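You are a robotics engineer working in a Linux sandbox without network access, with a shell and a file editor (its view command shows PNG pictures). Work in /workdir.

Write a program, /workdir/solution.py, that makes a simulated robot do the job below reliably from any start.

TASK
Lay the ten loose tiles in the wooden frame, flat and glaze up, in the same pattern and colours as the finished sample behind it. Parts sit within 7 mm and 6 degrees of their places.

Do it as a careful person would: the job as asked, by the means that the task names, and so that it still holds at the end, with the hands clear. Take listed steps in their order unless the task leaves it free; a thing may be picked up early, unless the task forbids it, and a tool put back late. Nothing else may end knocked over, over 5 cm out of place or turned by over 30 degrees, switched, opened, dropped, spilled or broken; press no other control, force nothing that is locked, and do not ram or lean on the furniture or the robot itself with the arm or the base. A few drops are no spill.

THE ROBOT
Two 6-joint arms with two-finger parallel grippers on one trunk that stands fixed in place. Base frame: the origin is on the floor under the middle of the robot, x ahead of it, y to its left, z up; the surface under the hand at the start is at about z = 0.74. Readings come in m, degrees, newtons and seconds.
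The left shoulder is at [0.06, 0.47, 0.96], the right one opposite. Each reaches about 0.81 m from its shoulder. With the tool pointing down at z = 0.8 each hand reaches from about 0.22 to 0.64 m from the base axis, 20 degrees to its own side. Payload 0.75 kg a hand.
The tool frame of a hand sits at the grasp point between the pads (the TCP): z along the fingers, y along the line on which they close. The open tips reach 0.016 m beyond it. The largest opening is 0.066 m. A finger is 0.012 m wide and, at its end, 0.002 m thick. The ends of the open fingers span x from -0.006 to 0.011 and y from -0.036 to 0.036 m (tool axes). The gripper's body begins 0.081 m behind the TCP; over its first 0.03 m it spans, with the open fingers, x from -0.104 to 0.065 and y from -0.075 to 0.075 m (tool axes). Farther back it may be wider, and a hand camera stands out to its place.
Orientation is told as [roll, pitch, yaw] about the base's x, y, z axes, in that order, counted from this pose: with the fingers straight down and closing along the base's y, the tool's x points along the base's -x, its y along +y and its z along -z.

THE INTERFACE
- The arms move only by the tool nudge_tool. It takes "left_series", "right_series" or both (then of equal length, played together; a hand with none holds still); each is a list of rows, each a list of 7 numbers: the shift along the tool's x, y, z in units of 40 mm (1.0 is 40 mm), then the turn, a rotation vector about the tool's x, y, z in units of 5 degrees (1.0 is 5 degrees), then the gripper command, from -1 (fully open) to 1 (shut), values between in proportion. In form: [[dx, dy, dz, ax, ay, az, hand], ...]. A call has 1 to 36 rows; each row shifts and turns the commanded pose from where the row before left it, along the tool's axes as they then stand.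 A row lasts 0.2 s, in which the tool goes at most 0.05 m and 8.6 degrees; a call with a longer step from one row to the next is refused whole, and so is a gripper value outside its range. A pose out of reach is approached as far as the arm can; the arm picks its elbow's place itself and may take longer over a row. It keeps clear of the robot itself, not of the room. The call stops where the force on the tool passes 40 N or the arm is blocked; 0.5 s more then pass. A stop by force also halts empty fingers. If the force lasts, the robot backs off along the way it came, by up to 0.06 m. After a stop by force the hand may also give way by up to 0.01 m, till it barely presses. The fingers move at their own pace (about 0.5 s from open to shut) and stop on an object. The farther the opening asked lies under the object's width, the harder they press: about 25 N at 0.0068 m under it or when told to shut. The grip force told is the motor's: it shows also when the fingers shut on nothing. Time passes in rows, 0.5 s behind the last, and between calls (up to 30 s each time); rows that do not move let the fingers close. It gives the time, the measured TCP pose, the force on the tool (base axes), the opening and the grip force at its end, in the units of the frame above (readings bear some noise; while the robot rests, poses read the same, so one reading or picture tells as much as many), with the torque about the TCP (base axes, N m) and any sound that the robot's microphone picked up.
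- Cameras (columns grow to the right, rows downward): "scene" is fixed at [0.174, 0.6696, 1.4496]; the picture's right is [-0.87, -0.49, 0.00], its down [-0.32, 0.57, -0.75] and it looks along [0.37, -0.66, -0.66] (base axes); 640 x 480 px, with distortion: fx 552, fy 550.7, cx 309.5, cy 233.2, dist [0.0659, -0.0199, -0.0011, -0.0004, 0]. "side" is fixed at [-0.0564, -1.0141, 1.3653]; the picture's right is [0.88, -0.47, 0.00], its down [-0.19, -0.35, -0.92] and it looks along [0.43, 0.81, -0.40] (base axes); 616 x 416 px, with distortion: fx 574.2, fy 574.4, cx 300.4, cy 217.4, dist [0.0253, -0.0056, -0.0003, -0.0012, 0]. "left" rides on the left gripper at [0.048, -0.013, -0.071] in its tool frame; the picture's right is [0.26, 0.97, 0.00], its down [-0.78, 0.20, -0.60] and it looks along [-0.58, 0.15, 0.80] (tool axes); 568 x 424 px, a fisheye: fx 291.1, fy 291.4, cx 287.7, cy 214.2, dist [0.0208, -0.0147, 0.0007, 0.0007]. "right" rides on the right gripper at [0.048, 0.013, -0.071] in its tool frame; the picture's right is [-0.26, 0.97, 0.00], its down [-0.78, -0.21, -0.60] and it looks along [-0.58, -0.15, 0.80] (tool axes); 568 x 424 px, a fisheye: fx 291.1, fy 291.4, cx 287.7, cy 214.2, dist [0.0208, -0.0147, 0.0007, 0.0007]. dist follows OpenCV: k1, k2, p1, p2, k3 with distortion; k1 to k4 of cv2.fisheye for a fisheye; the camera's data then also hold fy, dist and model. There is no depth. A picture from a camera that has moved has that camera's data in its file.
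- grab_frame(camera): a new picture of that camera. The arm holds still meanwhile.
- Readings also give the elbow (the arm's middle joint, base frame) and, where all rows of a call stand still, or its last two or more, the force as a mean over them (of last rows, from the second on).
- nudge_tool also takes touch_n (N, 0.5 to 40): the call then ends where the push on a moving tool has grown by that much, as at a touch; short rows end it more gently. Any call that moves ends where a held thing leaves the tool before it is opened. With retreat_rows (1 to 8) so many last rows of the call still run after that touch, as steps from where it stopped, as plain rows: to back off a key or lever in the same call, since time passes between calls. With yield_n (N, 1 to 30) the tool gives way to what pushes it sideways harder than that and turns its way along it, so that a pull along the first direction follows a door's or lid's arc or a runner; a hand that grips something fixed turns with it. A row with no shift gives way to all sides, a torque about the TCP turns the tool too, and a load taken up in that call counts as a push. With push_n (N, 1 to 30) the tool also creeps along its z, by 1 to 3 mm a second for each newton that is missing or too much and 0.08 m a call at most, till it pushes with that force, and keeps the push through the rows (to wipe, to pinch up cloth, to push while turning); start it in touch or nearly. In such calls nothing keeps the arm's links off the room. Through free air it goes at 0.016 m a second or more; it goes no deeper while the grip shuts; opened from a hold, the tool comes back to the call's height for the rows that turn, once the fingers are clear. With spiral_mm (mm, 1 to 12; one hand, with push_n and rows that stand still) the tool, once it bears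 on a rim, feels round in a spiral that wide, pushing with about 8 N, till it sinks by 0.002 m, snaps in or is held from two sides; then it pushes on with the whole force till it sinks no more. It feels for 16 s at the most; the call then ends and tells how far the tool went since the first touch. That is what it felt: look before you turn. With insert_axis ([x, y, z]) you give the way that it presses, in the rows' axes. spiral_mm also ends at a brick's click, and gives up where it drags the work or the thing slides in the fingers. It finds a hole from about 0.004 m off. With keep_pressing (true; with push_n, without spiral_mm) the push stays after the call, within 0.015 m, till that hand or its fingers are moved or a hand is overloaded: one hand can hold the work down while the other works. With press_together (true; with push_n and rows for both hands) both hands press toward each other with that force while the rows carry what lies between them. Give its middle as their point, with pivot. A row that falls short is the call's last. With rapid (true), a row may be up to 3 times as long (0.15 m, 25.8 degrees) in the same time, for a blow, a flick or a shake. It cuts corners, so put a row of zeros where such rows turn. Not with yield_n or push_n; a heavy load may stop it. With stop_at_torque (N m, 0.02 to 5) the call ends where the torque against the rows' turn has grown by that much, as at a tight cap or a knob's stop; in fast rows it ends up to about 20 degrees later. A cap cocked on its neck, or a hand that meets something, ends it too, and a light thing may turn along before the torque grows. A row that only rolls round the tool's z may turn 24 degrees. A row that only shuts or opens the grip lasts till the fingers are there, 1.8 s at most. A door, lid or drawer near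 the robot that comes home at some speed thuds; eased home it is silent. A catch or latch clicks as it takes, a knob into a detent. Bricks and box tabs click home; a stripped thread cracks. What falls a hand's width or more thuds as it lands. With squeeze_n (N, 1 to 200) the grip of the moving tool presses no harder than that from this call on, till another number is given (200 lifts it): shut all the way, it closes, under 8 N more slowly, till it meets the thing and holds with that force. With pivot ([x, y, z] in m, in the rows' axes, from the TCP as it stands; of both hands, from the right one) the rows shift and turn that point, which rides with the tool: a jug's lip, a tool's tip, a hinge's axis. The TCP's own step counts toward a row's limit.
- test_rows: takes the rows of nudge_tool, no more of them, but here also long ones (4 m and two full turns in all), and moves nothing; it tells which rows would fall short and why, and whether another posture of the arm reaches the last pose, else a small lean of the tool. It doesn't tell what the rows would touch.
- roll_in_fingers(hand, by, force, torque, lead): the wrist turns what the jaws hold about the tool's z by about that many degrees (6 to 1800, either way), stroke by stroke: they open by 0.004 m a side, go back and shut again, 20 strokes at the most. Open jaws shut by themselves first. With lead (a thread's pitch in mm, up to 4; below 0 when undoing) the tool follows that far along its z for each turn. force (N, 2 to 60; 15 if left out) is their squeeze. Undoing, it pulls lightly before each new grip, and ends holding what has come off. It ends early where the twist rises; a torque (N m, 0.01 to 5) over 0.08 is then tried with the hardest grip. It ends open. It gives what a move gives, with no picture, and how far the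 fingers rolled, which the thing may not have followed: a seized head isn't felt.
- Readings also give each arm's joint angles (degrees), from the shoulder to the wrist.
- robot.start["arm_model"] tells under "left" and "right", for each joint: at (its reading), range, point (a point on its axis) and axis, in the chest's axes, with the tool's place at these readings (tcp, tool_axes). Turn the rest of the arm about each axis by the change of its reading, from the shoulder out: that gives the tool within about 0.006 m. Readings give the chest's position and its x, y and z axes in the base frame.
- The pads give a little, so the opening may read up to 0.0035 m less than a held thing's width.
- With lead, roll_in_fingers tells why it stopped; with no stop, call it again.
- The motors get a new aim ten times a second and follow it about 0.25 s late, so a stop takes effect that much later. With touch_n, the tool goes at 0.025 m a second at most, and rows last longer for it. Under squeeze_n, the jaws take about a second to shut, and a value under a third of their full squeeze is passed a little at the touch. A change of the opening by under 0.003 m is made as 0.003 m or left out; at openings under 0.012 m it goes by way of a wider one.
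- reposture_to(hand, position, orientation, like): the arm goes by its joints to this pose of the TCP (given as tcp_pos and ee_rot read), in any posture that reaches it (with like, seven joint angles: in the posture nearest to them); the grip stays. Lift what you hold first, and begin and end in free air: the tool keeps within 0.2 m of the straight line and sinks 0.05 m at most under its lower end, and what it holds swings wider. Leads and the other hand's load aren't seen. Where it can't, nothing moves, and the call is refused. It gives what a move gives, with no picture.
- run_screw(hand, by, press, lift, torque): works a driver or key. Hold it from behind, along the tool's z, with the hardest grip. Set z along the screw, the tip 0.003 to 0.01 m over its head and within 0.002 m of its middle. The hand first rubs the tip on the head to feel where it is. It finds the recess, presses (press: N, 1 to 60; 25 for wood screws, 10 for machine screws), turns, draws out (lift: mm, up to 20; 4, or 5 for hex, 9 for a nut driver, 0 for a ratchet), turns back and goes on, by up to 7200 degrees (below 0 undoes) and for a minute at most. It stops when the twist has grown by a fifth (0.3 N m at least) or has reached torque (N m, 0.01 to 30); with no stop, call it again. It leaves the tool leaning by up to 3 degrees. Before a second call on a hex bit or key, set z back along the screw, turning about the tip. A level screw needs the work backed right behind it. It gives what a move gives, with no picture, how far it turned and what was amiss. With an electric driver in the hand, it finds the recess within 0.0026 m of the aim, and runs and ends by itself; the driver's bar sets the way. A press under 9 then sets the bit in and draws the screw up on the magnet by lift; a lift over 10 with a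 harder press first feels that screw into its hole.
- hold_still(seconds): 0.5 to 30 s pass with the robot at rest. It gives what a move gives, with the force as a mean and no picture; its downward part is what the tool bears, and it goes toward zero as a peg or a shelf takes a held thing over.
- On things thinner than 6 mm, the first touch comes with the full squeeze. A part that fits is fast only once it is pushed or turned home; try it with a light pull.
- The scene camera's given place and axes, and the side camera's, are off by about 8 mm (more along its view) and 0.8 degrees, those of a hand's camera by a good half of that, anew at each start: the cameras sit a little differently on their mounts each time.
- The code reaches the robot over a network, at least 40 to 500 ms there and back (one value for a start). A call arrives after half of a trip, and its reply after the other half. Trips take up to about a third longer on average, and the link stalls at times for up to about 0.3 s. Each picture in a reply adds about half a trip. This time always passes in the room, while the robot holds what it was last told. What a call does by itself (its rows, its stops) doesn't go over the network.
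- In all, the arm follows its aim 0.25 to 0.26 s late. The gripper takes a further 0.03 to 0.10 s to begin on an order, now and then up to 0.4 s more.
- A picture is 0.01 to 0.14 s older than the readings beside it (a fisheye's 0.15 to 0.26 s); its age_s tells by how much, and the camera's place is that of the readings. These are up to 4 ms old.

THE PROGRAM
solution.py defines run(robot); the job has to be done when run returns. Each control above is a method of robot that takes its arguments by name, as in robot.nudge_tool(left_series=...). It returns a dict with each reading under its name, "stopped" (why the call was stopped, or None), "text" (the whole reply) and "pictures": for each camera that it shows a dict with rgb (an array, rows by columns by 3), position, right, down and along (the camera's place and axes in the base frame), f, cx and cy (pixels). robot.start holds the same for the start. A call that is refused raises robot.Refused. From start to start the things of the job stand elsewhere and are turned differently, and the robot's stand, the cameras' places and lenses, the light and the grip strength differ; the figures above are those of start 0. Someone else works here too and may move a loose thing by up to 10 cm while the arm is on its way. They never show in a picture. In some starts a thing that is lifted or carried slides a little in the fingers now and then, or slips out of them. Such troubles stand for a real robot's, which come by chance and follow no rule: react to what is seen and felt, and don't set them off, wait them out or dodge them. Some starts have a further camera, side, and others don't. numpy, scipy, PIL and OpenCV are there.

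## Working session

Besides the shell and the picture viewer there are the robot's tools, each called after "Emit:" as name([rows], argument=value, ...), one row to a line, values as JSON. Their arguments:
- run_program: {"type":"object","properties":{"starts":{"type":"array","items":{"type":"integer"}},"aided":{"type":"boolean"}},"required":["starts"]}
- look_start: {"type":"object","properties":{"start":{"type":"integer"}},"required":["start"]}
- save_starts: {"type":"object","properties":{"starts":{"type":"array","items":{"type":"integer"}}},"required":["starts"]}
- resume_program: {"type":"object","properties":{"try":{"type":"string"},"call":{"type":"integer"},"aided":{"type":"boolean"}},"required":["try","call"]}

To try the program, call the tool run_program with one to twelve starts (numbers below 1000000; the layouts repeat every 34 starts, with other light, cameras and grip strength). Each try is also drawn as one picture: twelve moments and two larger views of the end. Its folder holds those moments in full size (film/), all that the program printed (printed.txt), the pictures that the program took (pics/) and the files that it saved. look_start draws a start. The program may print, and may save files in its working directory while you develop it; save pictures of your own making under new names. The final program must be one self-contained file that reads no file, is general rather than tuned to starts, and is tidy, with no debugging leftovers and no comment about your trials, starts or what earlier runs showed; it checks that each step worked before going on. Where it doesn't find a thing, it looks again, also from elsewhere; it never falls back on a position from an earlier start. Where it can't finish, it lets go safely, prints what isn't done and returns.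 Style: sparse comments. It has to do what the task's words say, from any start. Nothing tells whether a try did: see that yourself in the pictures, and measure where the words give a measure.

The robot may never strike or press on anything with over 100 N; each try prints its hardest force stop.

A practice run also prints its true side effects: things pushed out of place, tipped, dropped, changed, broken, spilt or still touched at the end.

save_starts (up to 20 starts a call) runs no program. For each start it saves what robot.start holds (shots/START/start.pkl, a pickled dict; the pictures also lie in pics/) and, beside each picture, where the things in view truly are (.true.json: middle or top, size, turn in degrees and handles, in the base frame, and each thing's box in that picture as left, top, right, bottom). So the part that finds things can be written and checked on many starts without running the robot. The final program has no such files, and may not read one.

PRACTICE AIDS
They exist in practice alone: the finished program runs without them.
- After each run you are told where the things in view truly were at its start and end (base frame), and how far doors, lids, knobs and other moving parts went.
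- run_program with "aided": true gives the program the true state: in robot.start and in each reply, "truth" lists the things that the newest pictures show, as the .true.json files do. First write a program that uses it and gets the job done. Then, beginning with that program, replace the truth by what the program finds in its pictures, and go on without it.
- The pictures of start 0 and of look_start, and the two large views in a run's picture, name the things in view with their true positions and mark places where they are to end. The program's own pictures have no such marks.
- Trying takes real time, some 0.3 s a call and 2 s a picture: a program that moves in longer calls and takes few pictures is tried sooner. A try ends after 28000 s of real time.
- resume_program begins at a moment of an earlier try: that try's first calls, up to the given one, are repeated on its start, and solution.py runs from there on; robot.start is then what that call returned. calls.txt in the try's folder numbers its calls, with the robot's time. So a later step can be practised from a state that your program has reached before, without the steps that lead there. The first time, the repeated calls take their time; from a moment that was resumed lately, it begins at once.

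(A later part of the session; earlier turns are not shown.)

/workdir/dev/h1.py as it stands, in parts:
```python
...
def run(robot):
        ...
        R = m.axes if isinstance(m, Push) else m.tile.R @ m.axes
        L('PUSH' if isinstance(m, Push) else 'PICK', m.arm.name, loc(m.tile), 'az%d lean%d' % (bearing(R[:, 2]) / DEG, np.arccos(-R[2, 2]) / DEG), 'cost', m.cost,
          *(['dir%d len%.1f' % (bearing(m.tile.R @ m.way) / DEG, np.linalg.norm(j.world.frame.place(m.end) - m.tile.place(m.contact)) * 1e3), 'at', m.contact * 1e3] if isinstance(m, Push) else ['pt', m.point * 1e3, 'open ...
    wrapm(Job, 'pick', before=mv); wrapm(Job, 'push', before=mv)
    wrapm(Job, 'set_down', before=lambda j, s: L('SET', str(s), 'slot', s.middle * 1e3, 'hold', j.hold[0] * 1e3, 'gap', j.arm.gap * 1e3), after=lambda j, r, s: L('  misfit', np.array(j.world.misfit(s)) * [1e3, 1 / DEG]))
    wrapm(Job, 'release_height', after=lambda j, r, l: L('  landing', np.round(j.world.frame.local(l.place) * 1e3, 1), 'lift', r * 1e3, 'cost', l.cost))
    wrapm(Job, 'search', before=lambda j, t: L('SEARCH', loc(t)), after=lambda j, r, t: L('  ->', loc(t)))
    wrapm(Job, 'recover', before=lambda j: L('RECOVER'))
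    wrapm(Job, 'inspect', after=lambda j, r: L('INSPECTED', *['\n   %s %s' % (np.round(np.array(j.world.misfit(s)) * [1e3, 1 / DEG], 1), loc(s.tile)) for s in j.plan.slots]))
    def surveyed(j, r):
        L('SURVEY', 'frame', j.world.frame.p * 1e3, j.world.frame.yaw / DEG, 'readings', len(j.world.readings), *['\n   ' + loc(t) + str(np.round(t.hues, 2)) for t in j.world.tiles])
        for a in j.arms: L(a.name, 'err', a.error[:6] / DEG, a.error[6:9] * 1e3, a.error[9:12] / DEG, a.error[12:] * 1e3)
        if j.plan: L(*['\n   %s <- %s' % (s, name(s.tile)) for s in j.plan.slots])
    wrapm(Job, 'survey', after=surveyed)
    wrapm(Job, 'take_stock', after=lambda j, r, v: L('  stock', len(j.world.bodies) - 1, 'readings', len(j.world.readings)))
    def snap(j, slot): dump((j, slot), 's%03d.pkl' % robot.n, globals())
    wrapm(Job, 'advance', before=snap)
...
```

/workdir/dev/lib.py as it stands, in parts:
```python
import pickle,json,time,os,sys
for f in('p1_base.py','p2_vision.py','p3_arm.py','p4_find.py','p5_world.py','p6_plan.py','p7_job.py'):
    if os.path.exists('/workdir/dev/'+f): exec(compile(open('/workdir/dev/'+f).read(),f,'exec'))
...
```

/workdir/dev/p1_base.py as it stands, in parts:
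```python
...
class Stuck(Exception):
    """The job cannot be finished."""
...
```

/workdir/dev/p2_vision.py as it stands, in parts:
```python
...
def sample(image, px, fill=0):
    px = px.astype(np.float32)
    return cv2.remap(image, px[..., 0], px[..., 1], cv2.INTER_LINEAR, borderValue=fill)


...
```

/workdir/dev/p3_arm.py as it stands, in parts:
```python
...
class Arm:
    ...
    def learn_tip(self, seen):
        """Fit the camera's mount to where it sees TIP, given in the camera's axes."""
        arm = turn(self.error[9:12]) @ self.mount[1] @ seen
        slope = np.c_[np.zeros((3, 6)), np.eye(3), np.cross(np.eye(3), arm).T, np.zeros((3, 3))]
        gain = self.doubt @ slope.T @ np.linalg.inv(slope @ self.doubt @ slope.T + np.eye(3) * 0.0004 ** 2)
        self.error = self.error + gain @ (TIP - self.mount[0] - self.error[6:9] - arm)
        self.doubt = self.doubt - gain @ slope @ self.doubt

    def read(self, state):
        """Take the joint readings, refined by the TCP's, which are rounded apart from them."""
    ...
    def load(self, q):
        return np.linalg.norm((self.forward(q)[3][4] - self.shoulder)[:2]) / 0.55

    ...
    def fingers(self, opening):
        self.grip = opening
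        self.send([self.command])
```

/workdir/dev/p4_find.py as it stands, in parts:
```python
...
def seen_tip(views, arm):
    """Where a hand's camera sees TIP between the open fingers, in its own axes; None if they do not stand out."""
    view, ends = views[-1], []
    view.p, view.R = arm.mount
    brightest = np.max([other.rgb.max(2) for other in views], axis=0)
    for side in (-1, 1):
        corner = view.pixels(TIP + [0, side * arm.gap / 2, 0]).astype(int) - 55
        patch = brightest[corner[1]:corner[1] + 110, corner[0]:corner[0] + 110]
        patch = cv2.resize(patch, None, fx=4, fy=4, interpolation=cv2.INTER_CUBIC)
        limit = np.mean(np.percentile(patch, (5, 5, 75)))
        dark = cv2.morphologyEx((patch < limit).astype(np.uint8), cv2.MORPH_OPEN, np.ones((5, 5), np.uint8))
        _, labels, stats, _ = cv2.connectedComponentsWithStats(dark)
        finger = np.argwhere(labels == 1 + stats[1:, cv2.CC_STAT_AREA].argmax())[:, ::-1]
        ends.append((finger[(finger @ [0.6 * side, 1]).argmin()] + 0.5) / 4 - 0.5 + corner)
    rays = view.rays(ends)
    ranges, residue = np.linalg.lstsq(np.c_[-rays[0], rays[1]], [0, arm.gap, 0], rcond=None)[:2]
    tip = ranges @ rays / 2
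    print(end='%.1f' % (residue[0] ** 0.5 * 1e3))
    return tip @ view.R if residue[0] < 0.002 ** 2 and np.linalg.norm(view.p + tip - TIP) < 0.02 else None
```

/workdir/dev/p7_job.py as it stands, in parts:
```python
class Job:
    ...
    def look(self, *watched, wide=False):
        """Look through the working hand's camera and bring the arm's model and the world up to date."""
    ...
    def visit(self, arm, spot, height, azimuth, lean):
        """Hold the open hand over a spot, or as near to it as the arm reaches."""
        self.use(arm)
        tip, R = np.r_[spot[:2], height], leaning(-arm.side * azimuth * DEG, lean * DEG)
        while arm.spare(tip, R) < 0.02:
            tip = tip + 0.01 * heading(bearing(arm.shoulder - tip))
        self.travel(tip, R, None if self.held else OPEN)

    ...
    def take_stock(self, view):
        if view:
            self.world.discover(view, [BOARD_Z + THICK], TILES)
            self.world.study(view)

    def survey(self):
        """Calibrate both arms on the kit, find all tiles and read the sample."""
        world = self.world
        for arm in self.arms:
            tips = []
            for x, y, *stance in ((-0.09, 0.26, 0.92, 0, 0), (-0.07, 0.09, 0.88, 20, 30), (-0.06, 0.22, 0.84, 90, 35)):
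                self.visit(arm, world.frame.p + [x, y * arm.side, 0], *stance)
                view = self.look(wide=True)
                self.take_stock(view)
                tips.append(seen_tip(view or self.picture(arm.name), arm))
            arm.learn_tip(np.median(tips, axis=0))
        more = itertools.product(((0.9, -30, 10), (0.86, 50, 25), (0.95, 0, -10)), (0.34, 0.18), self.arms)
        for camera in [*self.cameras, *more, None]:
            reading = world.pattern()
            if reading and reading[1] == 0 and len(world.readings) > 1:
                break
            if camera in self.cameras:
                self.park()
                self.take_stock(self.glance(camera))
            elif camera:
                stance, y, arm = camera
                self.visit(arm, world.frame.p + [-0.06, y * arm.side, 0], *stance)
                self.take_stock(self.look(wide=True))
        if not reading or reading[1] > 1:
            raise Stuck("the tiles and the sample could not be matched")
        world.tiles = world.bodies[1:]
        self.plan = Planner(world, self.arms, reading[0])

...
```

```bash
cd /workdir/dev; python3 - <<'E'
s=open('p4_find.py').read()
s=s.replace("    print(end='%.1f' % (residue[0] ** 0.5 * 1e3))\n","")
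open('p4_find.py','w').write(s)
s=open('p7_job.py').read()
old=s[s.index("    def survey(self):"):s.index("        more = itertools.product(((0.9, -30, 10)")]
new='''    def calibrate(self, arm):
        """Learn an arm's errors from several views of the kit, and where its camera sees its fingers."""
        views = []
        for x, y, *stance in ((-0.09, 0.26, 0.92, 0, 0), (-0.07, 0.09, 0.88, 20, 30), (-0.06, 0.22, 0.84, 90, 35),
                              (-0.15, 0.2, 0.9, 30, 0), (-0.1, 0.3, 0.88, -30, 10)):
            self.visit(arm, self.world.frame.p + [x, y * arm.side, 0], *stance)
            if view := self.look(wide=True):
                self.take_stock(view)
                views.append(view)
            if len(views) > 2 and (tip := seen_tip(views, arm)) is not None:
                return arm.learn_tip(tip)
        raise Stuck("the %s hand could not be placed" % arm.name)

    def survey(self):
        """Calibrate both arms, find all tiles and read the sample."""
        world = self.world
        for arm in self.arms:
            self.calibrate(arm)
'''
s=s.replace(old,new)
open('p7_job.py','w').write(s)
E
cat > ev.py <<'E'
"""summary of runs: ev.py 016"""
import sys,glob,re,pickle,os,numpy as np
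for run in sorted(glob.glob('/workdir/runs/%s_start*'%sys.argv[1]),key=lambda r:int(r.split('start')[-1])):
    L=open(run+'/log.txt').read().split('\n')
    c=lambda k:sum(k in l for l in L)
    ups={}
    for l in L:
        if 'UPSET' in l: k=l.split('UPSET ')[1][:60]; k=re.sub(r'stopped in row \d+ \(\w+ hand\): ','',l.split('UPSET ')[1])[:28]; ups[k]=ups.get(k,0)+1
    fr=[]
    for f in sorted(glob.glob(run+'/p*.pkl'),key=lambda f:int(os.path.basename(f)[1:-4]))[::-1]:
        T=pickle.load(open(f,'rb'))[2]
        if T: fr=T; break
    print(run.split('/')[-1],'pick',c('PICK'),'push',c('PUSH'),'search',c('SEARCH'),'insp',c('INSPECTED'),'nofit',c('NOFIT'),'frame',fr and (fr['centre'][:2],fr['yaw']),ups)
E
python3 ev.py 016; grep -h -A1 "SEARCH" /workdir/runs/016_start{2,3,4,6,7,8,9,10,11,13,24}/log.txt | grep SEARCH | cut -c1-150
```

```text
016_start2 pick 11 push 11 search 1 insp 1 nofit 0 frame ([0.546, 0.011], -90.0) {'something has moved': 1}
016_start3 pick 14 push 7 search 3 insp 1 nofit 0 frame ([0.545, 0.01], -90.0) {'the held thing left the tool': 2, 'the arm fell short': 1, 'the tile is not over its pla': 3, 'something has moved': 1, 'the fingers did not get down': 1}
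016_start4 pick 12 push 8 search 0 insp 1 nofit 0 frame ([0.545, 0.01], -90.0) {'the arm fell short': 1, 'the tile is not over its pla': 1}
016_start6 pick 12 push 13 search 3 insp 1 nofit 0 frame ([0.555, 0.015], -89.0) {'the tile lies otherwise than': 2, 'the arm fell short': 2, 'something has moved': 1}
016_start7 pick 11 push 6 search 0 insp 1 nofit 0 frame ([0.546, 0.011], -90.0) {'the tile lies otherwise than': 1}
016_start8 pick 11 push 22 search 2 insp 1 nofit 1 frame ([0.596, 0.013], -90.0) {'something has moved': 1, 'the held thing left the tool': 1}
016_start9 pick 11 push 7 search 1 insp 1 nofit 0 frame ([0.548, -0.042], -91.0) {'the grasp failed': 1, 'the tile is not over its pla': 3}
016_start10 pick 11 push 5 search 1 insp 1 nofit 0 frame ([0.545, 0.01], -90.0) {'the tile is not over its pla': 4}
016_start11 pick 11 push 13 search 2 insp 1 nofit 0 frame ([0.545, 0.013], -90.0) {'something has moved': 2, 'the arm fell short': 4, 'the fingers did not get down': 2, 'the tile is not over its pla': 1}
016_start12 pick 1 push 0 search 2 insp 0 nofit 15 frame ([0.545, 0.01], -90.0) {'something has moved': 1}
016_start13 pick 14 push 6 search 2 insp 2 nofit 2 frame ([0.549, 0.011], -90.0) {'the arm fell short': 4, 'the tile is not over its pla': 1, 'the held thing left the tool': 1, 'something has moved': 1, 'the tile lies otherwise than': 1}
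016_start24 pick 12 push 22 search 1 insp 1 nofit 0 frame ([0.601, 0.014], -89.0) {'the arm fell short': 1}
[305 533s] SEARCH frame(0.0,0.0,0.0 y0.0 t0.0 fit0.02/13)LOST
[70 112s] SEARCH W2#1(93.0,237.5,0.0 y88.5 t0.0 fit0.68/57)LOST true+(-1.0,-3.5,-7.0 y-1.5 t0)
[94 148s] SEARCH W2#1(89.7,237.5,0.0 y89.5 t0.0 fit0.69/57)LOST true+(-6.7,-3.5,-7.0 y-2.5 t0)
[349 457s] SEARCH G2#3(26.1,-52.8,8.9 y-90.4 t3.1 PROP fit0.26/14)LOST true+(-1.1,-1.2,-0.9 y0.4 t4)
[288 409s] SEARCH Y1#8(83.7,84.0,5.0 y0.6 t0.0 fit0.49/12)LOST true+(-4.9,-5.7,0.0 y-0.6 t0)
[432 594s] SEARCH G2#5(-85.7,236.0,-7.0 y91.4 t0.0 fit0.00/12)LOST true+(92.8,-33.1,0.0 y-2.4 t0)
[459 630s] SEARCH B1#0(78.8,-19.9,5.0 y0.4 t0.0 fit0.63/6)LOST true+(-0.5,-1.8,0.0 y-0.4 t0)
[295 389s] SEARCH G2#6(88.9,-240.2,-7.0 y92.2 t0.0 fit0.69/1)LOST true+(0.1,2.2,0.0 y-0.2 t0)
[469 602s] SEARCH G2#9(-77.1,50.5,0.0 y92.8 t3.6 fit0.75/34)LOST true+(0.1,-3.5,5.0 y-2.8 t0)
[47 115s] SEARCH Y1#9(-44.9,-352.2,-7.0 y81.3 t0.0 fit0.00/25)LOST true+(-57.1,11.2,0.0 y3.7 t0)
[327 405s] SEARCH Y1#8(79.1,80.8,5.0 y0.3 t0.0 fit0.25/7)LOST true+(-1.1,-1.8,0.0 y-0.3 t0)
[168 240s] SEARCH frame(0.0,0.0,0.0 y0.0 t0.0 fit0.21/39)LOST
[304 416s] SEARCH frame(0.0,0.0,0.0 y0.0 t0.0 fit0.05/7)LOST
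[233 317s] SEARCH B1#0(37.4,-353.1,0.0 y3.1 t0.0 fit0.57/10)LOST true+(4.6,3.1,-7.0 y7.9 t0)
[440 583s] SEARCH W2#3(-83.5,-237.0,-7.0 y93.9 t0.0 fit0.05/12)LOST true+(-36.5,-73.0,0.0 y0.1 t0)
[490 562s] SEARCH G2#4(-77.2,54.6,5.0 y90.2 t0.0 fit0.12/12)LOST true+(0.2,-1.6,0.0 y-0.2 t0)
```

```bash
cd /workdir/runs; for s in 3 4 6 11 13 24; do for n in $(grep "fell short" 016_start$s/log.txt | sed 's/^\[\([0-9]*\).*/\1/'); do echo "-- $s $n"; grep "^$((n-1)) \|^$n " 016_start$s/moves.txt | cut -c1-200;  grep "^#$n " 016_start$s/replies.txt | sed 's/| [a-z]*_\(torque\|elbow\|finger_force\)[^|]*//g' | python3 -c "
import sys
l=sys.stdin.read(); h='left' if 'left_series' in l else 'right'
print('   ',*[p for p in l.split('|') if (h in p or not any(k in p for k in('left','right','chest')))])"; done; done 2>&1 | cut -c1-420
```

```text
-- 3 186
185 l 1 dq [-46.87, -86.33, 71.38, 65.27, 34.11, -89.93] miss [-0.2, -0.88, 0.4, 0.11, -0.22, -0.15] lag [-0.08, -0.22, 0.78, 0.07, -0.37, -0.07] mm [-1.31, 0.39, 0.96] q5 78
186 r 1 dq [12.24, 58.84, -19.16, 56.07, -91.14, -50.23] miss [-5.72, -20.64, 17.31, -10.05, 15.48, 7.52] lag [0.0, 0.0, 0.0, 0.0, 0.0, 0.0] mm [-91.0, -25.9, 52.41] q5 0
    #186 nudge_tool {'right_series': 19} clock: 280.0   right_tcp_pos: [0.4879, -0.3605, 0.8728]   right_ee_rot: [7.1, -41.1, 3.9]   right_ft_force: [-4.4, -1.2, 1.5]   right_finger_gap: 0.0659   right_joint angles: [14.3, 9.7, 0.0, 128.6, 42.5, 0.3, -34.7]   right hand out of reach, approached as far as the arm can: row 14 (row 14: the arm can't take that pose from this posture; short by 0.01 m and 1.0 degrees)   ri
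-- 4 163
162 l 1 dq [-44.99, -86.24, 78.53, 40.61, 31.61, -68.54] miss [-0.95, 0.24, 0.64, 0.84, -1.0, -1.42] lag [-0.87, 0.91, 0.09, 0.94, -1.05, -1.33] mm [0.73, 0.3, -4.13] q5 76
163 r 1 dq [11.74, 60.49, -21.58, 58.49, -90.72, -54.24] miss [-5.65, -20.55, 18.17, -11.62, 14.82, 9.41] lag [0.0, 0.0, 0.0, 0.0, 0.0, 0.0] mm [-94.14, -27.69, 49.63] q5 0
    #163 nudge_tool {'right_series': 19} clock: 234.3   right_tcp_pos: [0.4917, -0.3674, 0.8701]   right_ee_rot: [7.2, -40.9, 2.7]   right_ft_force: [-4.4, -1.3, 2.3]   right_finger_gap: 0.0659   right_joint angles: [13.3, 10.4, 0.0, 128.1, 45.4, 0.3, -37.4]   right hand out of reach, approached as far as the arm can: row 14 (row 14: the arm can't take that pose from this posture; short by 0.009 m and 1.0 degrees)   
-- 6 182
181 l 0 dq [-0.82, -1.0, 1.9, 0.0, 0.0, 0.0] miss [0.73, -0.19, -0.21, -0.42, -0.01, 1.0] lag [1.17, 1.41, -0.43, 0.25, 0.1, 0.32] mm [-4.18, -7.74, 3.86] q5 19
182 l 0 dq [-0.71, 0.19, 0.22, 0.0, 0.0, 0.0] miss [0.65, -0.33, 0.39, 0.7, -0.89, -0.62] lag [0.0, 0.0, 0.0, 0.0, 0.0, 0.0] mm [-4.46, -7.9, 3.47] q5 18
    #182 nudge_tool {'left_series': 4} clock: 278.2   left_tcp_pos: [0.5873, 0.0008, 0.7954]   left_ee_rot: [6.2, -46.4, -48.8]   left_ft_force: [5.1, -7.9, 2.6]   left_finger_gap: 0.0   left_joint angles: [42.0, 59.6, 0.0, 55.6, -4.2, 18.1, -0.7]   left joints allow a turn about the tool's z of: [170.0, -170.0] 
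-- 6 183
182 l 0 dq [-0.71, 0.19, 0.22, 0.0, 0.0, 0.0] miss [0.65, -0.33, 0.39, 0.7, -0.89, -0.62] lag [0.0, 0.0, 0.0, 0.0, 0.0, 0.0] mm [-4.46, -7.9, 3.47] q5 18
183 l 1 dq [0.0, -3.45, 2.15, 0.0, 0.0, 0.0] miss [-1.9, 0.93, -0.75, -0.18, 1.69, -0.28] lag [0.0, 0.0, 0.0, 0.0, 0.0, 0.0] mm [12.14, 20.82, -10.29] q5 20
    #183 nudge_tool {'left_series': 5} clock: 279.9   left_tcp_pos: [0.6002, 0.0214, 0.8119]   left_ee_rot: [6.7, -45.8, -47.4]   left_ft_force: [9.5, -7.3, -3.8]   left_finger_gap: 0.0   left_joint angles: [40.1, 57.1, 0.0, 57.0, -4.4, 19.8, -1.0]   left joints allow a turn about the tool's z of: [170.0, -170.0] 
-- 11 180
179 l 0 dq [-1.0, -1.2, 2.1, 0.0, 0.0, 0.0] miss [0.68, -0.25, -0.33, -0.81, 0.02, 0.8] lag [1.19, 1.81, -1.46, 0.2, 0.63, 0.27] mm [-2.81, -7.13, 5.53] q5 22
180 l 0 dq [-0.59, 0.26, 0.32, 0.0, 0.0, 0.0] miss [0.45, -0.28, -0.13, 1.18, -0.29, -1.03] lag [0.0, 0.0, 0.0, 0.0, 0.0, 0.0] mm [-2.9, -7.11, 5.06] q5 21
    #180 nudge_tool {'left_series': 4} clock: 263.9   left_tcp_pos: [0.6053, 0.022, 0.7962]   left_ee_rot: [-0.5, -45.1, -39.4]   left_ft_force: [-0.2, -4.0, 4.7]   left_finger_gap: 0.0   left_joint angles: [39.2, 60.1, 0.0, 53.6, 1.8, 21.2, -1.8]   left joints allow a turn about the tool's z of: [170.0, -170.0] 
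-- 11 181
180 l 0 dq [-0.59, 0.26, 0.32, 0.0, 0.0, 0.0] miss [0.45, -0.28, -0.13, 1.18, -0.29, -1.03] lag [0.0, 0.0, 0.0, 0.0, 0.0, 0.0] mm [-2.9, -7.11, 5.06] q5 21
181 l 1 dq [0.0, -3.26, 2.06, 0.0, 0.0, 0.0] miss [-1.66, 0.78, 0.53, -0.77, 1.09, 0.55] lag [0.0, 0.0, 0.0, 0.0, 0.0, 0.0] mm [7.63, 21.78, -16.32] q5 22
    #181 nudge_tool {'left_series': 5} clock: 265.6   left_tcp_pos: [0.6125, 0.0434, 0.8051]   left_ee_rot: [-0.1, -43.9, -37.9]   left_ft_force: [8.1, -7.5, -4.7]   left_finger_gap: 0.0   left_joint angles: [37.6, 57.6, 0.0, 56.2, 1.0, 22.3, -1.3]   left joints allow a turn about the tool's z of: [170.0, -170.0] 
-- 11 194
193 l 0 dq [-1.1, -1.57, 2.58, 0.0, 0.0, 0.0] miss [0.77, -0.05, -0.37, 1.21, 0.18, -1.0] lag [1.56, 1.65, -0.31, 0.87, 0.12, -0.8] mm [-6.17, -9.59, 2.75] q5 22
194 l 0 dq [-0.91, 0.08, 0.25, 0.0, 0.0, 0.0] miss [0.91, -0.15, 0.08, -0.35, -0.58, 0.86] lag [0.0, 0.0, 0.0, 0.0, 0.0, 0.0] mm [-5.68, -9.49, 2.69] q5 22
    #194 nudge_tool {'left_series': 4} clock: 280.1   left_tcp_pos: [0.6016, 0.0213, 0.7941]   left_ee_rot: [0.2, -44.3, -40.3]   left_ft_force: [-6.4, -0.4, 7.7]   left_finger_gap: 0.0   left_joint angles: [39.5, 60.0, 0.0, 53.8, 0.9, 21.9, -1.3]   left joints allow a turn about the tool's z of: [170.0, -170.0] 
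-- 11 195
194 l 0 dq [-0.91, 0.08, 0.25, 0.0, 0.0, 0.0] miss [0.91, -0.15, 0.08, -0.35, -0.58, 0.86] lag [0.0, 0.0, 0.0, 0.0, 0.0, 0.0] mm [-5.68, -9.49, 2.69] q5 22
195 l 1 dq [0.0, -3.57, 2.26, 0.0, 0.0, 0.0] miss [-2.54, 0.71, 0.4, -0.46, 0.59, -0.15] lag [0.0, 0.0, 0.0, 0.0, 0.0, 0.0] mm [15.89, 28.55, -13.18] q5 23
    #195 nudge_tool {'left_series': 5} clock: 281.8   left_tcp_pos: [0.6167, 0.0497, 0.8085]   left_ee_rot: [0.9, -43.9, -38.5]   left_ft_force: [11.3, -8.9, -3.6]   left_finger_gap: 0.0   left_joint angles: [37.0, 57.2, 0.0, 56.5, 0.4, 22.5, -1.5]   left joints allow a turn about the tool's z of: [170.0, -170.0] 
-- 13 18
17 r 1 dq [-8.75, -62.71, 38.05, -42.68, 28.22, 108.13] miss [0.35, -0.09, -0.04, -0.84, -0.15, 0.15] lag [0.42, 0.29, -0.15, -0.83, -0.31, 0.17] mm [1.1, -1.89, 0.44] q5 78
18 l 1 dq [12.9, 61.88, -22.99, 50.67, -89.29, -44.05] miss [-3.74, -15.32, 13.96, -6.64, 10.76, 5.45] lag [0.0, 0.0, 0.0, 0.0, 0.0, 0.0] mm [-73.67, 17.92, 37.01] q5 1
    #18 nudge_tool {'left_series': 20} clock: 50.9   left_tcp_pos: [0.5193, 0.3739, 0.8538]   left_ee_rot: [-7.8, -40.0, -0.5]   left_ft_force: [-3.2, 0.9, 2.8]   left_finger_gap: 0.066   left_joint angles: [11.6, 16.4, 0.0, 122.4, 43.3, 0.9, -34.9]   left hand out of reach, approached as far as the arm can: row 16 (row 16: the arm can't take that pose from this posture; short by 0.012 m and 1.0 degrees)   left joint
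-- 13 55
54 l 0 dq [-0.43, 0.23, 0.04, 0.0, 0.0, 0.0] miss [0.43, -0.25, 0.25, -0.53, 0.38, 0.56] lag [1.53, -0.35, 0.23, -0.36, 0.06, 0.62] mm [-1.89, -5.05, 2.4] q5 -42
55 l 0 dq [-0.42, 0.09, 0.2, 0.0, 0.0, 0.0] miss [0.44, -0.11, 0.03, -0.22, 0.18, 0.2] lag [0.0, 0.0, 0.0, 0.0, 0.0, 0.0] mm [-2.19, -5.03, 1.59] q5 -41
    #55 nudge_tool {'left_series': 2} clock: 90.4   left_tcp_pos: [0.626, 0.0759, 0.7921]   left_ee_rot: [-2.3, -47.6, 2.9]   left_ft_force: [-2.1, -4.9, 8.9]   left_finger_gap: 0.0488   left_joint angles: [43.2, 64.1, 0.0, 47.6, 130.3, -41.3, -104.2]   left joints allow a turn about the tool's z of: [70.0, -280.0] 
-- 13 56
55 l 0 dq [-0.42, 0.09, 0.2, 0.0, 0.0, 0.0] miss [0.44, -0.11, 0.03, -0.22, 0.18, 0.2] lag [0.0, 0.0, 0.0, 0.0, 0.0, 0.0] mm [-2.19, -5.03, 1.59] q5 -41
56 l 1 dq [0.0, -3.75, 2.5, 0.0, 0.0, 0.0] miss [-2.08, 1.31, -0.93, 0.73, -0.56, -0.96] lag [0.0, 0.0, 0.0, 0.0, 0.0, 0.0] mm [12.01, 22.22, -10.92] q5 -42
    #56 nudge_tool {'left_series': 5} clock: 92.1   left_tcp_pos: [0.6387, 0.0979, 0.8089]   left_ee_rot: [-2.4, -47.6, 5.1]   left_ft_force: [9.2, -7.5, -5.0]   left_finger_gap: 0.0488   left_joint angles: [41.2, 61.6, 0.0, 49.2, 131.0, -41.9, -105.2]   left joints allow a turn about the tool's z of: [70.0, -280.0] 
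-- 13 77
77 l 0 dq [-0.34, 0.18, 0.18, 0.0, 0.0, 0.0] miss [0.37, -0.3, 0.12, -0.31, 0.09, 0.4] lag [0.0, 0.0, 0.0, 0.0, 0.0, 0.0] mm [-1.45, -3.96, 3.31] q5 -42
    #77 nudge_tool {'left_series': 2} clock: 111.9   left_tcp_pos: [0.6298, 0.0781, 0.7935]   left_ee_rot: [-1.9, -44.8, 1.1]   left_ft_force: [5.4, -6.1, 6.5]   left_finger_gap: 0.0488   left_joint angles: [42.1, 64.3, 0.0, 45.5, 136.8, -41.9, -111.9]   left joints allow a turn about the tool's z of: [60.0, -280.0] 
-- 24 18
17 r 1 dq [-10.38, -63.12, 47.59, -39.88, 19.39, 99.53] miss [-0.14, -0.15, -0.16, 0.63, -0.04, -0.3] lag [0.05, 0.17, -0.28, 0.78, -0.15, -0.43] mm [0.7, 1.86, 1.37] q5 77
18 l 1 dq [8.32, 64.44, -31.52, 75.79, -84.74, -75.49] miss [-3.24, -18.98, 20.91, -14.79, 8.36, 15.18] lag [0.0, 0.0, 0.0, 0.0, 0.0, 0.0] mm [-95.01, 21.09, 44.43] q5 1
    #18 nudge_tool {'left_series': 21} clock: 48.3   left_tcp_pos: [0.5395, 0.3768, 0.8629]   left_ee_rot: [-4.2, -42.7, -5.6]   left_ft_force: [-4.4, 0.8, 2.5]   left_finger_gap: 0.0661   left_joint angles: [10.8, 17.6, 0.0, 119.2, 59.5, 0.7, -55.7]   left hand out of reach, approached as far as the arm can: row 16 (row 16: the arm can't take that pose from this posture; short by 0.012 m and 1.0 degrees)   left join
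```

```bash
cd /workdir/runs; grep -c "out of reach" 01[56]_*/replies.txt | tr '\n' ' '; grep -oh "out of reach[^|]*" 01[56]_*/replies.txt | cut -c1-200; cat > ../dev/seg.sh <<'E'
#!/bin/bash
# seg.sh RUN a b : log and moves between calls
cd /workdir/runs/$1; (awk -v a=$2 -v b=$3 '{n=substr($1,2)+0; if(substr($1,1,1)=="[" && n>=a && n<=b) print n+0.5, $0}' log.txt; [ -z "$4" ] && awk -v a=$2 -v b=$3 '{if($1>=a && $1<=b) print $1, $0}' moves.txt) | sort -s -n -k1,1 | cut -d' ' -f2- | sed 's/, /,/g' | cut -c1-175
E
chmod +x ../dev/seg.sh; ../dev/seg.sh 016_start6 160 215
```

```text
015_start1/replies.txt:0 015_start14/replies.txt:0 015_start5/replies.txt:0 016_start10/replies.txt:0 016_start11/replies.txt:0 016_start12/replies.txt:0 016_start13/replies.txt:1 016_start2/replies.txt:0 016_start24/replies.txt:1 016_start3/replies.txt:1 016_start4/replies.txt:1 016_start6/replies.txt:0 016_start7/replies.txt:0 016_start8/replies.txt:0 016_start9/replies.txt:0 out of reach, approached as far as the arm can: row 16 (row 16: the arm can't take that pose from this posture; short by 0.012 m and 1.0 degrees) 
out of reach, approached as far as the arm can: row 16 (row 16: the arm can't take that pose from this posture; short by 0.012 m and 1.0 degrees) 
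out of reach, approached as far as the arm can: row 14 (row 14: the arm can't take that pose from this posture; short by 0.01 m and 1.0 degrees) 
out of reach, approached as far as the arm can: row 14 (row 14: the arm can't take that pose from this posture; short by 0.009 m and 1.0 degrees) 
160 l 0 dq [-0.38,0.05,-0.5,0.0,0.0,0.0] miss [0.3,-0.06,0.22,0.03,0.18,-0.01] lag [0.7,-0.28,0.39,0.66,-0.12,-0.05] mm [-3.03,-1.42,-0.87] q5 47
[161 254s]   look l fit 0.69 tip [24.5,27.1,12.1] W2#2(49.1,27.3,10.9 y-179.8 t0.6 fit0.90/17) true+(1.9,0.7,0.1 y0.8 t1)
[161 254s]   landing [52.9,28.1,5.0] lift 7.0 cost 0.11
162 l 0 dq [-0.3,0.3,-0.7,0.0,0.0,0.0] miss [-0.19,-0.15,-0.17,0.31,0.11,-1.12] lag [0.51,-0.43,0.22,0.96,-0.01,-1.17] mm [1.52,0.96,2.26] q5 47
163 l 0 dq [0.15,0.21,-0.02,0.0,0.0,0.0] miss [-0.0,0.15,-0.42,-0.6,0.17,1.09] lag [-0.08,-0.28,-0.2,0.36,0.16,-0.09] mm [2.12,-0.06,1.8] q5 47
[164 256s]   look l fit 0.70 tip [30.9,28.0,14.9] W2#2(56.4,28.2,13.9 y-179.2 t0.5 fit0.90/17) true+(-0.4,0.8,0.1 y0.2 t1)
166 l 1 dq [0.0,-3.3,2.15,0.0,0.0,0.0] miss [-0.02,0.21,-0.35,0.56,0.2,-0.6] lag [-0.08,1.79,-0.59,0.73,0.37,-0.47] mm [-0.54,-0.41,-1.22] q5 48
[167 259s]   look l fit 0.65 tip [30.1,27.7,37.9] W2#2(59.0,26.7,10.6 y-177.8 t1.6 PROP fit0.57/20) true+(-3.0,1.3,-1.6 y-1.2 t4)
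[167 259s]   misfit [8.97,2.22]
[167 259s] PUSH left W2#2(59.0,26.7,10.6 y-177.8 t1.6 PROP fit0.57/20) true+(-3.0,1.3,-1.6 y-1.2 t4) az-35 lean54 cost 1.63 dir-177 len14.0 at [-51.0,0.1,1.4]
168 l 1 dq [-13.48,5.82,-5.16,43.78,-32.08,-76.07] miss [0.08,0.27,-0.46,1.23,0.69,-1.24] lag [0.02,0.05,-0.26,1.42,0.59,-1.25] mm [-1.86,-1.78,-1.92] q5 16
[169 263s]   look l fit 0.82 tip [125.7,23.3,38.1] W2#2(55.8,28.2,8.8 y-179.7 t3.3 PROP fit0.92/20) true+(0.2,-0.2,0.2 y0.7 t4)
[169 263s] UPSET the tile lies otherwise than thought
[169 263s] RECOVER
170 l 1 dq [-0.0,-0.12,0.09,0.0,0.0,0.0] miss [-0.03,-0.03,0.52,-0.88,-0.31,0.92] lag [-0.01,1.85,-0.12,0.54,0.28,-0.33] mm [-0.31,1.89,-2.84] q5 16
[171 265s]   look l fit 0.82 tip [125.2,24.9,36.3]
[171 265s] PUSH left W2#2(55.7,28.3,8.7 y-179.8 t3.5 PROP fit0.93/21) true+(0.3,-0.3,0.3 y0.8 t4) az-40 lean47 cost 0.8 dir90 len15.0 at [0.29,24.95,0.31]
172 l 1 dq [5.86,-5.74,7.49,-4.79,4.75,5.72] miss [0.15,0.06,0.54,0.26,-0.43,-0.05] lag [-0.02,1.76,0.3,0.74,-0.49,-0.35] mm [-2.66,-0.73,-3.72] q5 20
[173 267s]   look l fit 0.80 tip [56.9,-12.0,34.8] W2#2(55.5,28.6,8.7 y-179.4 t4.2 PROP fit0.94/15) true+(0.5,-0.6,0.3 y0.4 t4)
174 l 1 dq [-0.14,1.71,-0.92,-0.33,-1.02,0.13] miss [0.01,0.27,-0.7,0.53,0.22,-0.62] lag [0.04,0.18,-0.12,1.03,0.41,-0.92] mm [0.88,-1.81,1.2] q5 19
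175 l 1 dq [-0.06,0.3,0.19,0.0,0.0,0.0] miss [0.06,-0.18,-0.22,-0.99,-0.15,1.09] lag [0.09,-0.06,-0.49,0.04,0.26,0.17] mm [1.82,-0.99,4.31] q5 19
176 l 1 dq [0.03,0.15,0.33,0.0,0.0,0.0] miss [-0.02,-0.13,0.11,-0.57,-0.06,0.65] lag [-0.09,-0.13,-0.27,-0.53,0.2,0.83] mm [0.67,0.67,0.96] q5 19
177 l 0 dq [0.08,1.46,-0.99,0.0,0.0,0.0] miss [-0.05,-0.18,0.51,1.7,-0.09,-1.71] lag [-0.14,-0.31,0.6,1.17,0.11,-0.88] mm [-2.27,-0.08,-1.39] q5 19
178 l 0 dq [-0.12,0.16,-0.46,0.0,0.0,0.0] miss [0.11,-0.07,-0.11,-1.03,0.27,1.07] lag [0.13,-0.38,0.49,0.15,0.37,0.19] mm [-0.02,-0.08,0.97] q5 19
[179 273s]   look l fit 0.77 tip [60.0,-11.9,9.7] W2#2(55.9,28.2,8.3 y-179.3 t4.3 PROP fit0.87/15) true+(0.1,-0.2,0.7 y0.3 t4)
180 l 0 dq [-0.87,-1.79,3.18,0.0,0.0,0.0] miss [0.3,-0.04,-0.05,0.52,-0.27,-0.87] lag [0.43,1.6,-0.3,0.67,0.1,-0.68] mm [-1.92,-4.06,1.51] q5 19
181 l 0 dq [-0.82,-1.0,1.9,0.0,0.0,0.0] miss [0.73,-0.19,-0.21,-0.42,-0.01,1.0] lag [1.17,1.41,-0.43,0.25,0.1,0.32] mm [-4.18,-7.74,3.86] q5 19
182 l 0 dq [-0.71,0.19,0.22,0.0,0.0,0.0] miss [0.65,-0.33,0.39,0.7,-0.89,-0.62] lag [0.0,0.0,0.0,0.0,0.0,0.0] mm [-4.46,-7.9,3.47] q5 18
[182 278s] UPSET the arm fell short
[182 278s] RECOVER
183 l 1 dq [0.0,-3.45,2.15,0.0,0.0,0.0] miss [-1.9,0.93,-0.75,-0.18,1.69,-0.28] lag [0.0,0.0,0.0,0.0,0.0,0.0] mm [12.14,20.82,-10.29] q5 20
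[183 280s] UPSET the arm fell short
[183 280s] RECOVER
184 l 1 dq [0.0,-1.3,0.78,0.0,0.0,0.0] miss [-0.01,-1.55,0.53,0.1,-0.31,0.09] lag [-0.01,0.0,0.36,0.1,-0.31,0.09] mm [1.93,-1.6,15.94] q5 20
[186 282s]   look l fit 0.79 tip [68.3,22.6,49.7]
[186 282s] PUSH left W2#2(54.6,29.2,8.1 y-180.0 t4.5 PROP fit0.98/14) true+(0.4,-0.2,0.9 y-0.0 t4) az-36 lean54 cost 1.27 dir-179 len15.0 at [-50.6,-0.0,0.3]
187 l 1 dq [-3.25,9.93,-13.55,4.43,-4.18,-5.44] miss [-0.02,0.19,0.76,-0.45,0.45,0.44] lag [-0.1,-0.47,1.21,-0.22,0.65,0.39] mm [-3.56,3.35,-9.72] q5 16
[188 285s]   look l fit 0.82 tip [121.9,28.8,28.7] W2#2(54.3,29.7,8.3 y-180.0 t4.3 PROP fit0.86/21) true+(0.7,-0.7,0.7 y0.0 t4)
189 l 1 dq [0.06,2.06,-2.62,0.0,0.0,0.0] miss [0.05,0.06,0.24,0.83,-0.44,-1.08] lag [-0.17,-0.4,1.21,0.61,0.21,-0.69] mm [-0.89,-1.03,-1.33] q5 15
190 l 1 dq [-0.1,-0.15,0.08,0.0,0.0,0.0] miss [0.1,0.18,0.61,-0.29,-0.52,0.22] lag [0.02,1.59,1.33,0.33,-0.31,-0.47] mm [-2.09,0.4,-5.6] q5 15
191 l 0 dq [-0.07,1.12,-1.3,0.0,0.0,0.0] miss [0.05,-0.81,1.59,0.57,-0.81,-0.73] lag [0.08,-1.12,2.89,0.9,-1.12,-1.2] mm [-2.42,0.46,0.56] q5 14
192 l 0 dq [-0.08,0.65,-1.02,0.0,0.0,0.0] miss [-0.04,0.23,-0.17,0.09,0.08,0.08] lag [0.04,-0.88,2.72,0.99,-1.04,-1.12] mm [0.01,0.42,-1.95] q5 14
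[193 289s]   look l fit 0.66 tip [125.6,26.4,10.2] W2#2(54.2,30.0,8.2 y-179.7 t4.2 PROP fit0.33/17) true+(0.8,-1.0,0.8 y-0.3 t4)
194 l 0 dq [0.69,-3.13,4.99,0.0,0.0,0.0] miss [0.09,-0.16,0.54,-0.96,0.45,1.05] lag [-0.09,1.34,1.14,0.03,-0.59,-0.06] mm [-2.7,1.5,-3.33] q5 14
195 l 0 dq [0.35,-1.43,1.96,0.0,0.0,0.0] miss [-0.22,0.23,-0.08,-0.49,0.06,0.31] lag [-0.31,1.57,0.44,-0.45,-0.53,0.25] mm [1.52,3.02,-2.47] q5 14
196 l 0 dq [0.29,-0.54,0.58,0.0,0.0,0.0] miss [-0.17,0.17,-0.17,0.76,0.31,-0.46] lag [-0.49,1.74,0.27,0.3,-0.23,-0.2] mm [0.36,1.34,-1.62] q5 15
197 l 1 dq [-0.14,-3.21,1.63,0.0,0.0,0.0] miss [0.17,0.53,-0.15,-0.48,0.5,0.62] lag [0.1,2.01,0.24,-0.18,0.27,0.42] mm [-2.8,-0.22,-7.03] q5 15
[198 296s]   look l fit 0.83 tip [101.0,28.3,31.9] W2#2(48.5,30.0,5.0 y-180.4 t0.0 fit0.94/18) true+(0.5,-1.0,0.0 y0.4 t0)
[198 296s] PUSH left W2#2(48.5,30.0,5.0 y-180.4 t0.0 fit0.94/18) true+(0.5,-1.0,0.0 y0.4 t0) az9 lean47 cost 0.43 dir-19 len5.0 at [51.0,-15.0,0.3]
199 l 1 dq [17.44,-7.45,11.85,-58.56,35.7,98.11] miss [0.29,0.12,0.26,-0.25,-0.3,0.59] lag [0.11,1.7,0.33,0.23,-0.39,0.29] mm [-2.42,-2.17,-2.37] q5 51
[200 300s]   look l fit 0.67 tip [-15.2,45.6,36.4] W2#2(47.4,28.3,5.0 y-180.2 t0.0 fit0.70/20) true+(1.6,0.7,0.0 y0.2 t0)
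201 l 1 dq [-0.17,2.07,-0.61,-0.82,-0.94,1.23] miss [0.02,0.03,0.16,-0.39,-0.1,0.28] lag [0.13,-0.03,0.76,0.07,0.11,0.04] mm [0.16,0.25,-0.52] q5 50
202 l 1 dq [0.03,0.49,-0.31,0.0,0.0,0.0] miss [-0.03,-0.18,0.28,-0.38,-0.24,0.58] lag [0.1,-0.23,0.98,-0.31,-0.13,0.62] mm [0.56,-0.02,1.06] q5 49
203 l 0 dq [0.04,1.49,-0.85,0.0,0.0,0.0] miss [-0.02,0.17,-0.04,0.11,-0.0,0.01] lag [-0.05,-0.06,0.93,-0.2,-0.13,0.63] mm [-0.27,0.47,-1.8] q5 49
204 l 0 dq [0.01,-0.18,0.02,0.0,0.0,0.0] miss [-0.02,0.16,-0.03,0.28,0.02,-0.41] lag [-0.07,1.7,0.9,0.08,-0.11,0.22] mm [-0.71,0.6,-2.12] q5 49
[205 305s]   look l fit 0.68 tip [-14.9,45.6,3.0] W2#2(50.0,27.9,5.0 y-179.2 t0.0 fit0.66/5) true+(-1.0,1.1,0.0 y-0.8 t0)
206 l 0 dq [-0.71,1.46,-3.14,0.0,0.0,0.0] miss [0.32,0.09,-0.05,0.29,0.09,-0.31] lag [0.37,-0.13,0.65,0.37,-0.02,-0.09] mm [-3.0,-2.31,-1.24] q5 50
207 l 0 dq [-0.34,0.13,-0.46,0.0,0.0,0.0] miss [0.38,0.19,-0.17,-0.0,0.4,0.01] lag [0.75,0.06,0.48,0.37,0.38,-0.08] mm [-2.7,-1.87,-0.94] q5 50
208 l 1 dq [0.16,-5.25,3.79,0.0,0.0,0.0] miss [0.03,0.34,0.04,-0.37,-0.52,0.11] lag [-0.08,1.83,0.27,-0.0,-0.14,0.03] mm [-0.05,-1.21,-3.27] q5 49
[209 310s]   look l fit 0.71 tip [-8.2,39.9,35.7] W2#2(51.7,26.3,5.0 y-179.6 t0.0 fit0.80/20) true+(1.3,-0.3,0.0 y-0.4 t0)
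[209 310s] PICK right B1#0(51.4,-350.8,-7.0 y3.2 t0.0 fit0.00/0) true+(-2.4,0.8,0.0 y-0.2 t0) az3 lean47 cost 3.34 pt [-11.0,0.0,0.0] open 66.0
210 l 1 dq [-48.58,-83.45,67.67,57.28,27.21,-92.26] miss [-0.37,0.26,0.33,0.19,-0.47,-0.58] lag [-0.46,0.79,0.69,0.4,-0.58,-0.6] mm [0.29,0.63,-2.55] q5 76
211 r 1 dq [12.07,60.62,-22.12,54.93,-89.47,-50.59] miss [0.02,-0.08,-0.32,-0.08,0.54,0.39] lag [-0.06,-0.21,0.06,-0.01,0.77,0.37] mm [1.17,2.33,1.73] q5 -10
[212 320s]   look r fit 0.78 tip [42.6,-351.0,42.3] B1#0(50.6,-351.1,-7.0 y3.1 t0.0 fit0.68/20) true+(-1.6,1.1,0.0 y-0.1 t0)
213 r 1 dq [0.17,4.8,-0.02,-12.94,-3.18,13.05] miss [0.07,-0.43,-0.04,-0.67,0.47,1.05] lag [0.01,-0.62,0.02,-0.35,0.75,0.79] mm [0.59,2.67,3.56] q5 -13
214 r 1 dq [-0.25,0.97,-0.3,0.0,0.0,0.0] miss [0.27,0.08,0.08,-1.26,-0.12,1.13] lag [0.11,-0.46,0.26,-1.61,0.63,1.92] mm [-0.73,3.07,-0.49] q5 -13
215 r 1 dq [-0.33,-0.07,0.04,0.0,0.0,0.0] miss [0.07,0.1,-0.06,1.07,-0.01,-0.92] lag [0.07,0.63,-0.35,-0.54,0.63,1.0] mm [-0.41,-0.24,-0.97] q5 -13
```

```bash
cd /workdir/dev; cat > drift.py <<'E'
"""drift.py 016: when the frame moved"""
import sys,glob,pickle,os,numpy as np
for run in sorted(glob.glob('/workdir/runs/%s_start*'%sys.argv[1]),key=lambda r:int(r.split('start')[-1])):
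    L=[l for l in open(run+'/log.txt').read().split('\n') if 'PUSH' in l or 'PICK' in l or 'SET' in l]
    last=None
    for f in sorted(glob.glob(run+'/p*.pkl'),key=lambda f:int(os.path.basename(f)[1:-4])):
        T=pickle.load(open(f,'rb'))[2]; n=int(os.path.basename(f)[1:-4])
        if not T: continue
        c=np.array(T['centre'][:2])*1e3
        if last is None: last=c
        if np.linalg.norm(c-last)>=float(sys.argv[2] if len(sys.argv)>2 else 1.9):
            l=[l for l in L if int(l[1:].split()[0])<n][-1]
            print(run.split('start')[-1],n,np.round(c-last),l.split(' true')[0][:75],l.split(')')[-1][:45]); last=c
E
python3 drift.py 016 1.4
```

```text
2 300 [1. 1.] [298 520s] PUSH right G2#7(26.6,-52.8,8.7 y89.6 t1.8 PROP fit0.39/29)  az36 lean14 cost 0.83 dir90 len5.2 at [-50.9
6 291 [11.  4.] [275 392s] PUSH right B1#0(78.8,-20.0,5.0 y-0.1 t0.0 fit0.66/38)  az39 lean47 cost 0.35 dir-19 len23.0 at [-25
6 489 [-1.  1.] [474 664s] SET the blue tile at row 4, column 3 slot [-78.0, -26.0, 5.0] ho [474 664s] SET the blue tile at row 4, column
7 70 [1. 1.] [68 125s] PUSH left W2#0(88.9,236.4,-7.0 y86.8 t0.0 fit0.66/15)  az6 lean37 cost 0.34 dir177 len6.0 at [27.0,
8 115 [0. 3.] [112 156s] PICK right W2#3(5.7,-235.7,-7.0 y88.2 t0.0 fit0.00/0)  az87 lean41 cost 4.32 pt [-23.8, 0.0, 0.0] o
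9 89 [ 1. -2.] [87 169s] PICK right B1#1(64.7,-348.9,-7.0 y7.6 t0.0 fit0.00/0)  az7 lean47 cost 0.53 pt [0.0, 0.0, 0.0] open
9 371 [2. 0.] [369 533s] PUSH left G2#7(-25.6,-0.4,5.0 y90.2 t0.0 fit0.69/31)  az-69 lean47 cost 0.28 dir-90 len2.7 at [51.
11 200 [0. 3.] [198 284s] PUSH left W2#5(66.7,25.8,5.0 y176.5 t0.0 fit0.44/13)  az10 lean47 cost 0.71 dir-23 len23.0 at [51.
13 59 [ 3. -1.] [56 92s] UPSET the arm fell short [56 92s] UPSET the arm fell short
13 262 [1. 2.] [260 352s] PUSH right B1#0(50.1,-26.4,5.0 y-1.1 t0.0 fit0.68/11)  az40 lean47 cost 0.34 dir9 len23.0 at [-25.0
24 552 [1. 1.] [550 633s] PUSH right G2#6(27.8,-47.2,5.0 y88.9 t0.0 fit0.33/17)  az38 lean47 cost 0.21 dir-1 len2.7 at [-16.8
24 575 [2. 1.] [573 656s] PUSH right G2#6(26.1,-46.5,5.0 y88.6 t0.0 fit0.44/17)  az38 lean47 cost 0.21 dir-1 len4.5 at [-17.9
24 586 [3. 2.] [584 666s] PICK right W2#9(-92.9,-239.0,-7.0 y92.5 t0.0 fit0.00/0)  az93 lean35 cost 0.19 pt [0.0, 0.0, 0.0] ope
```

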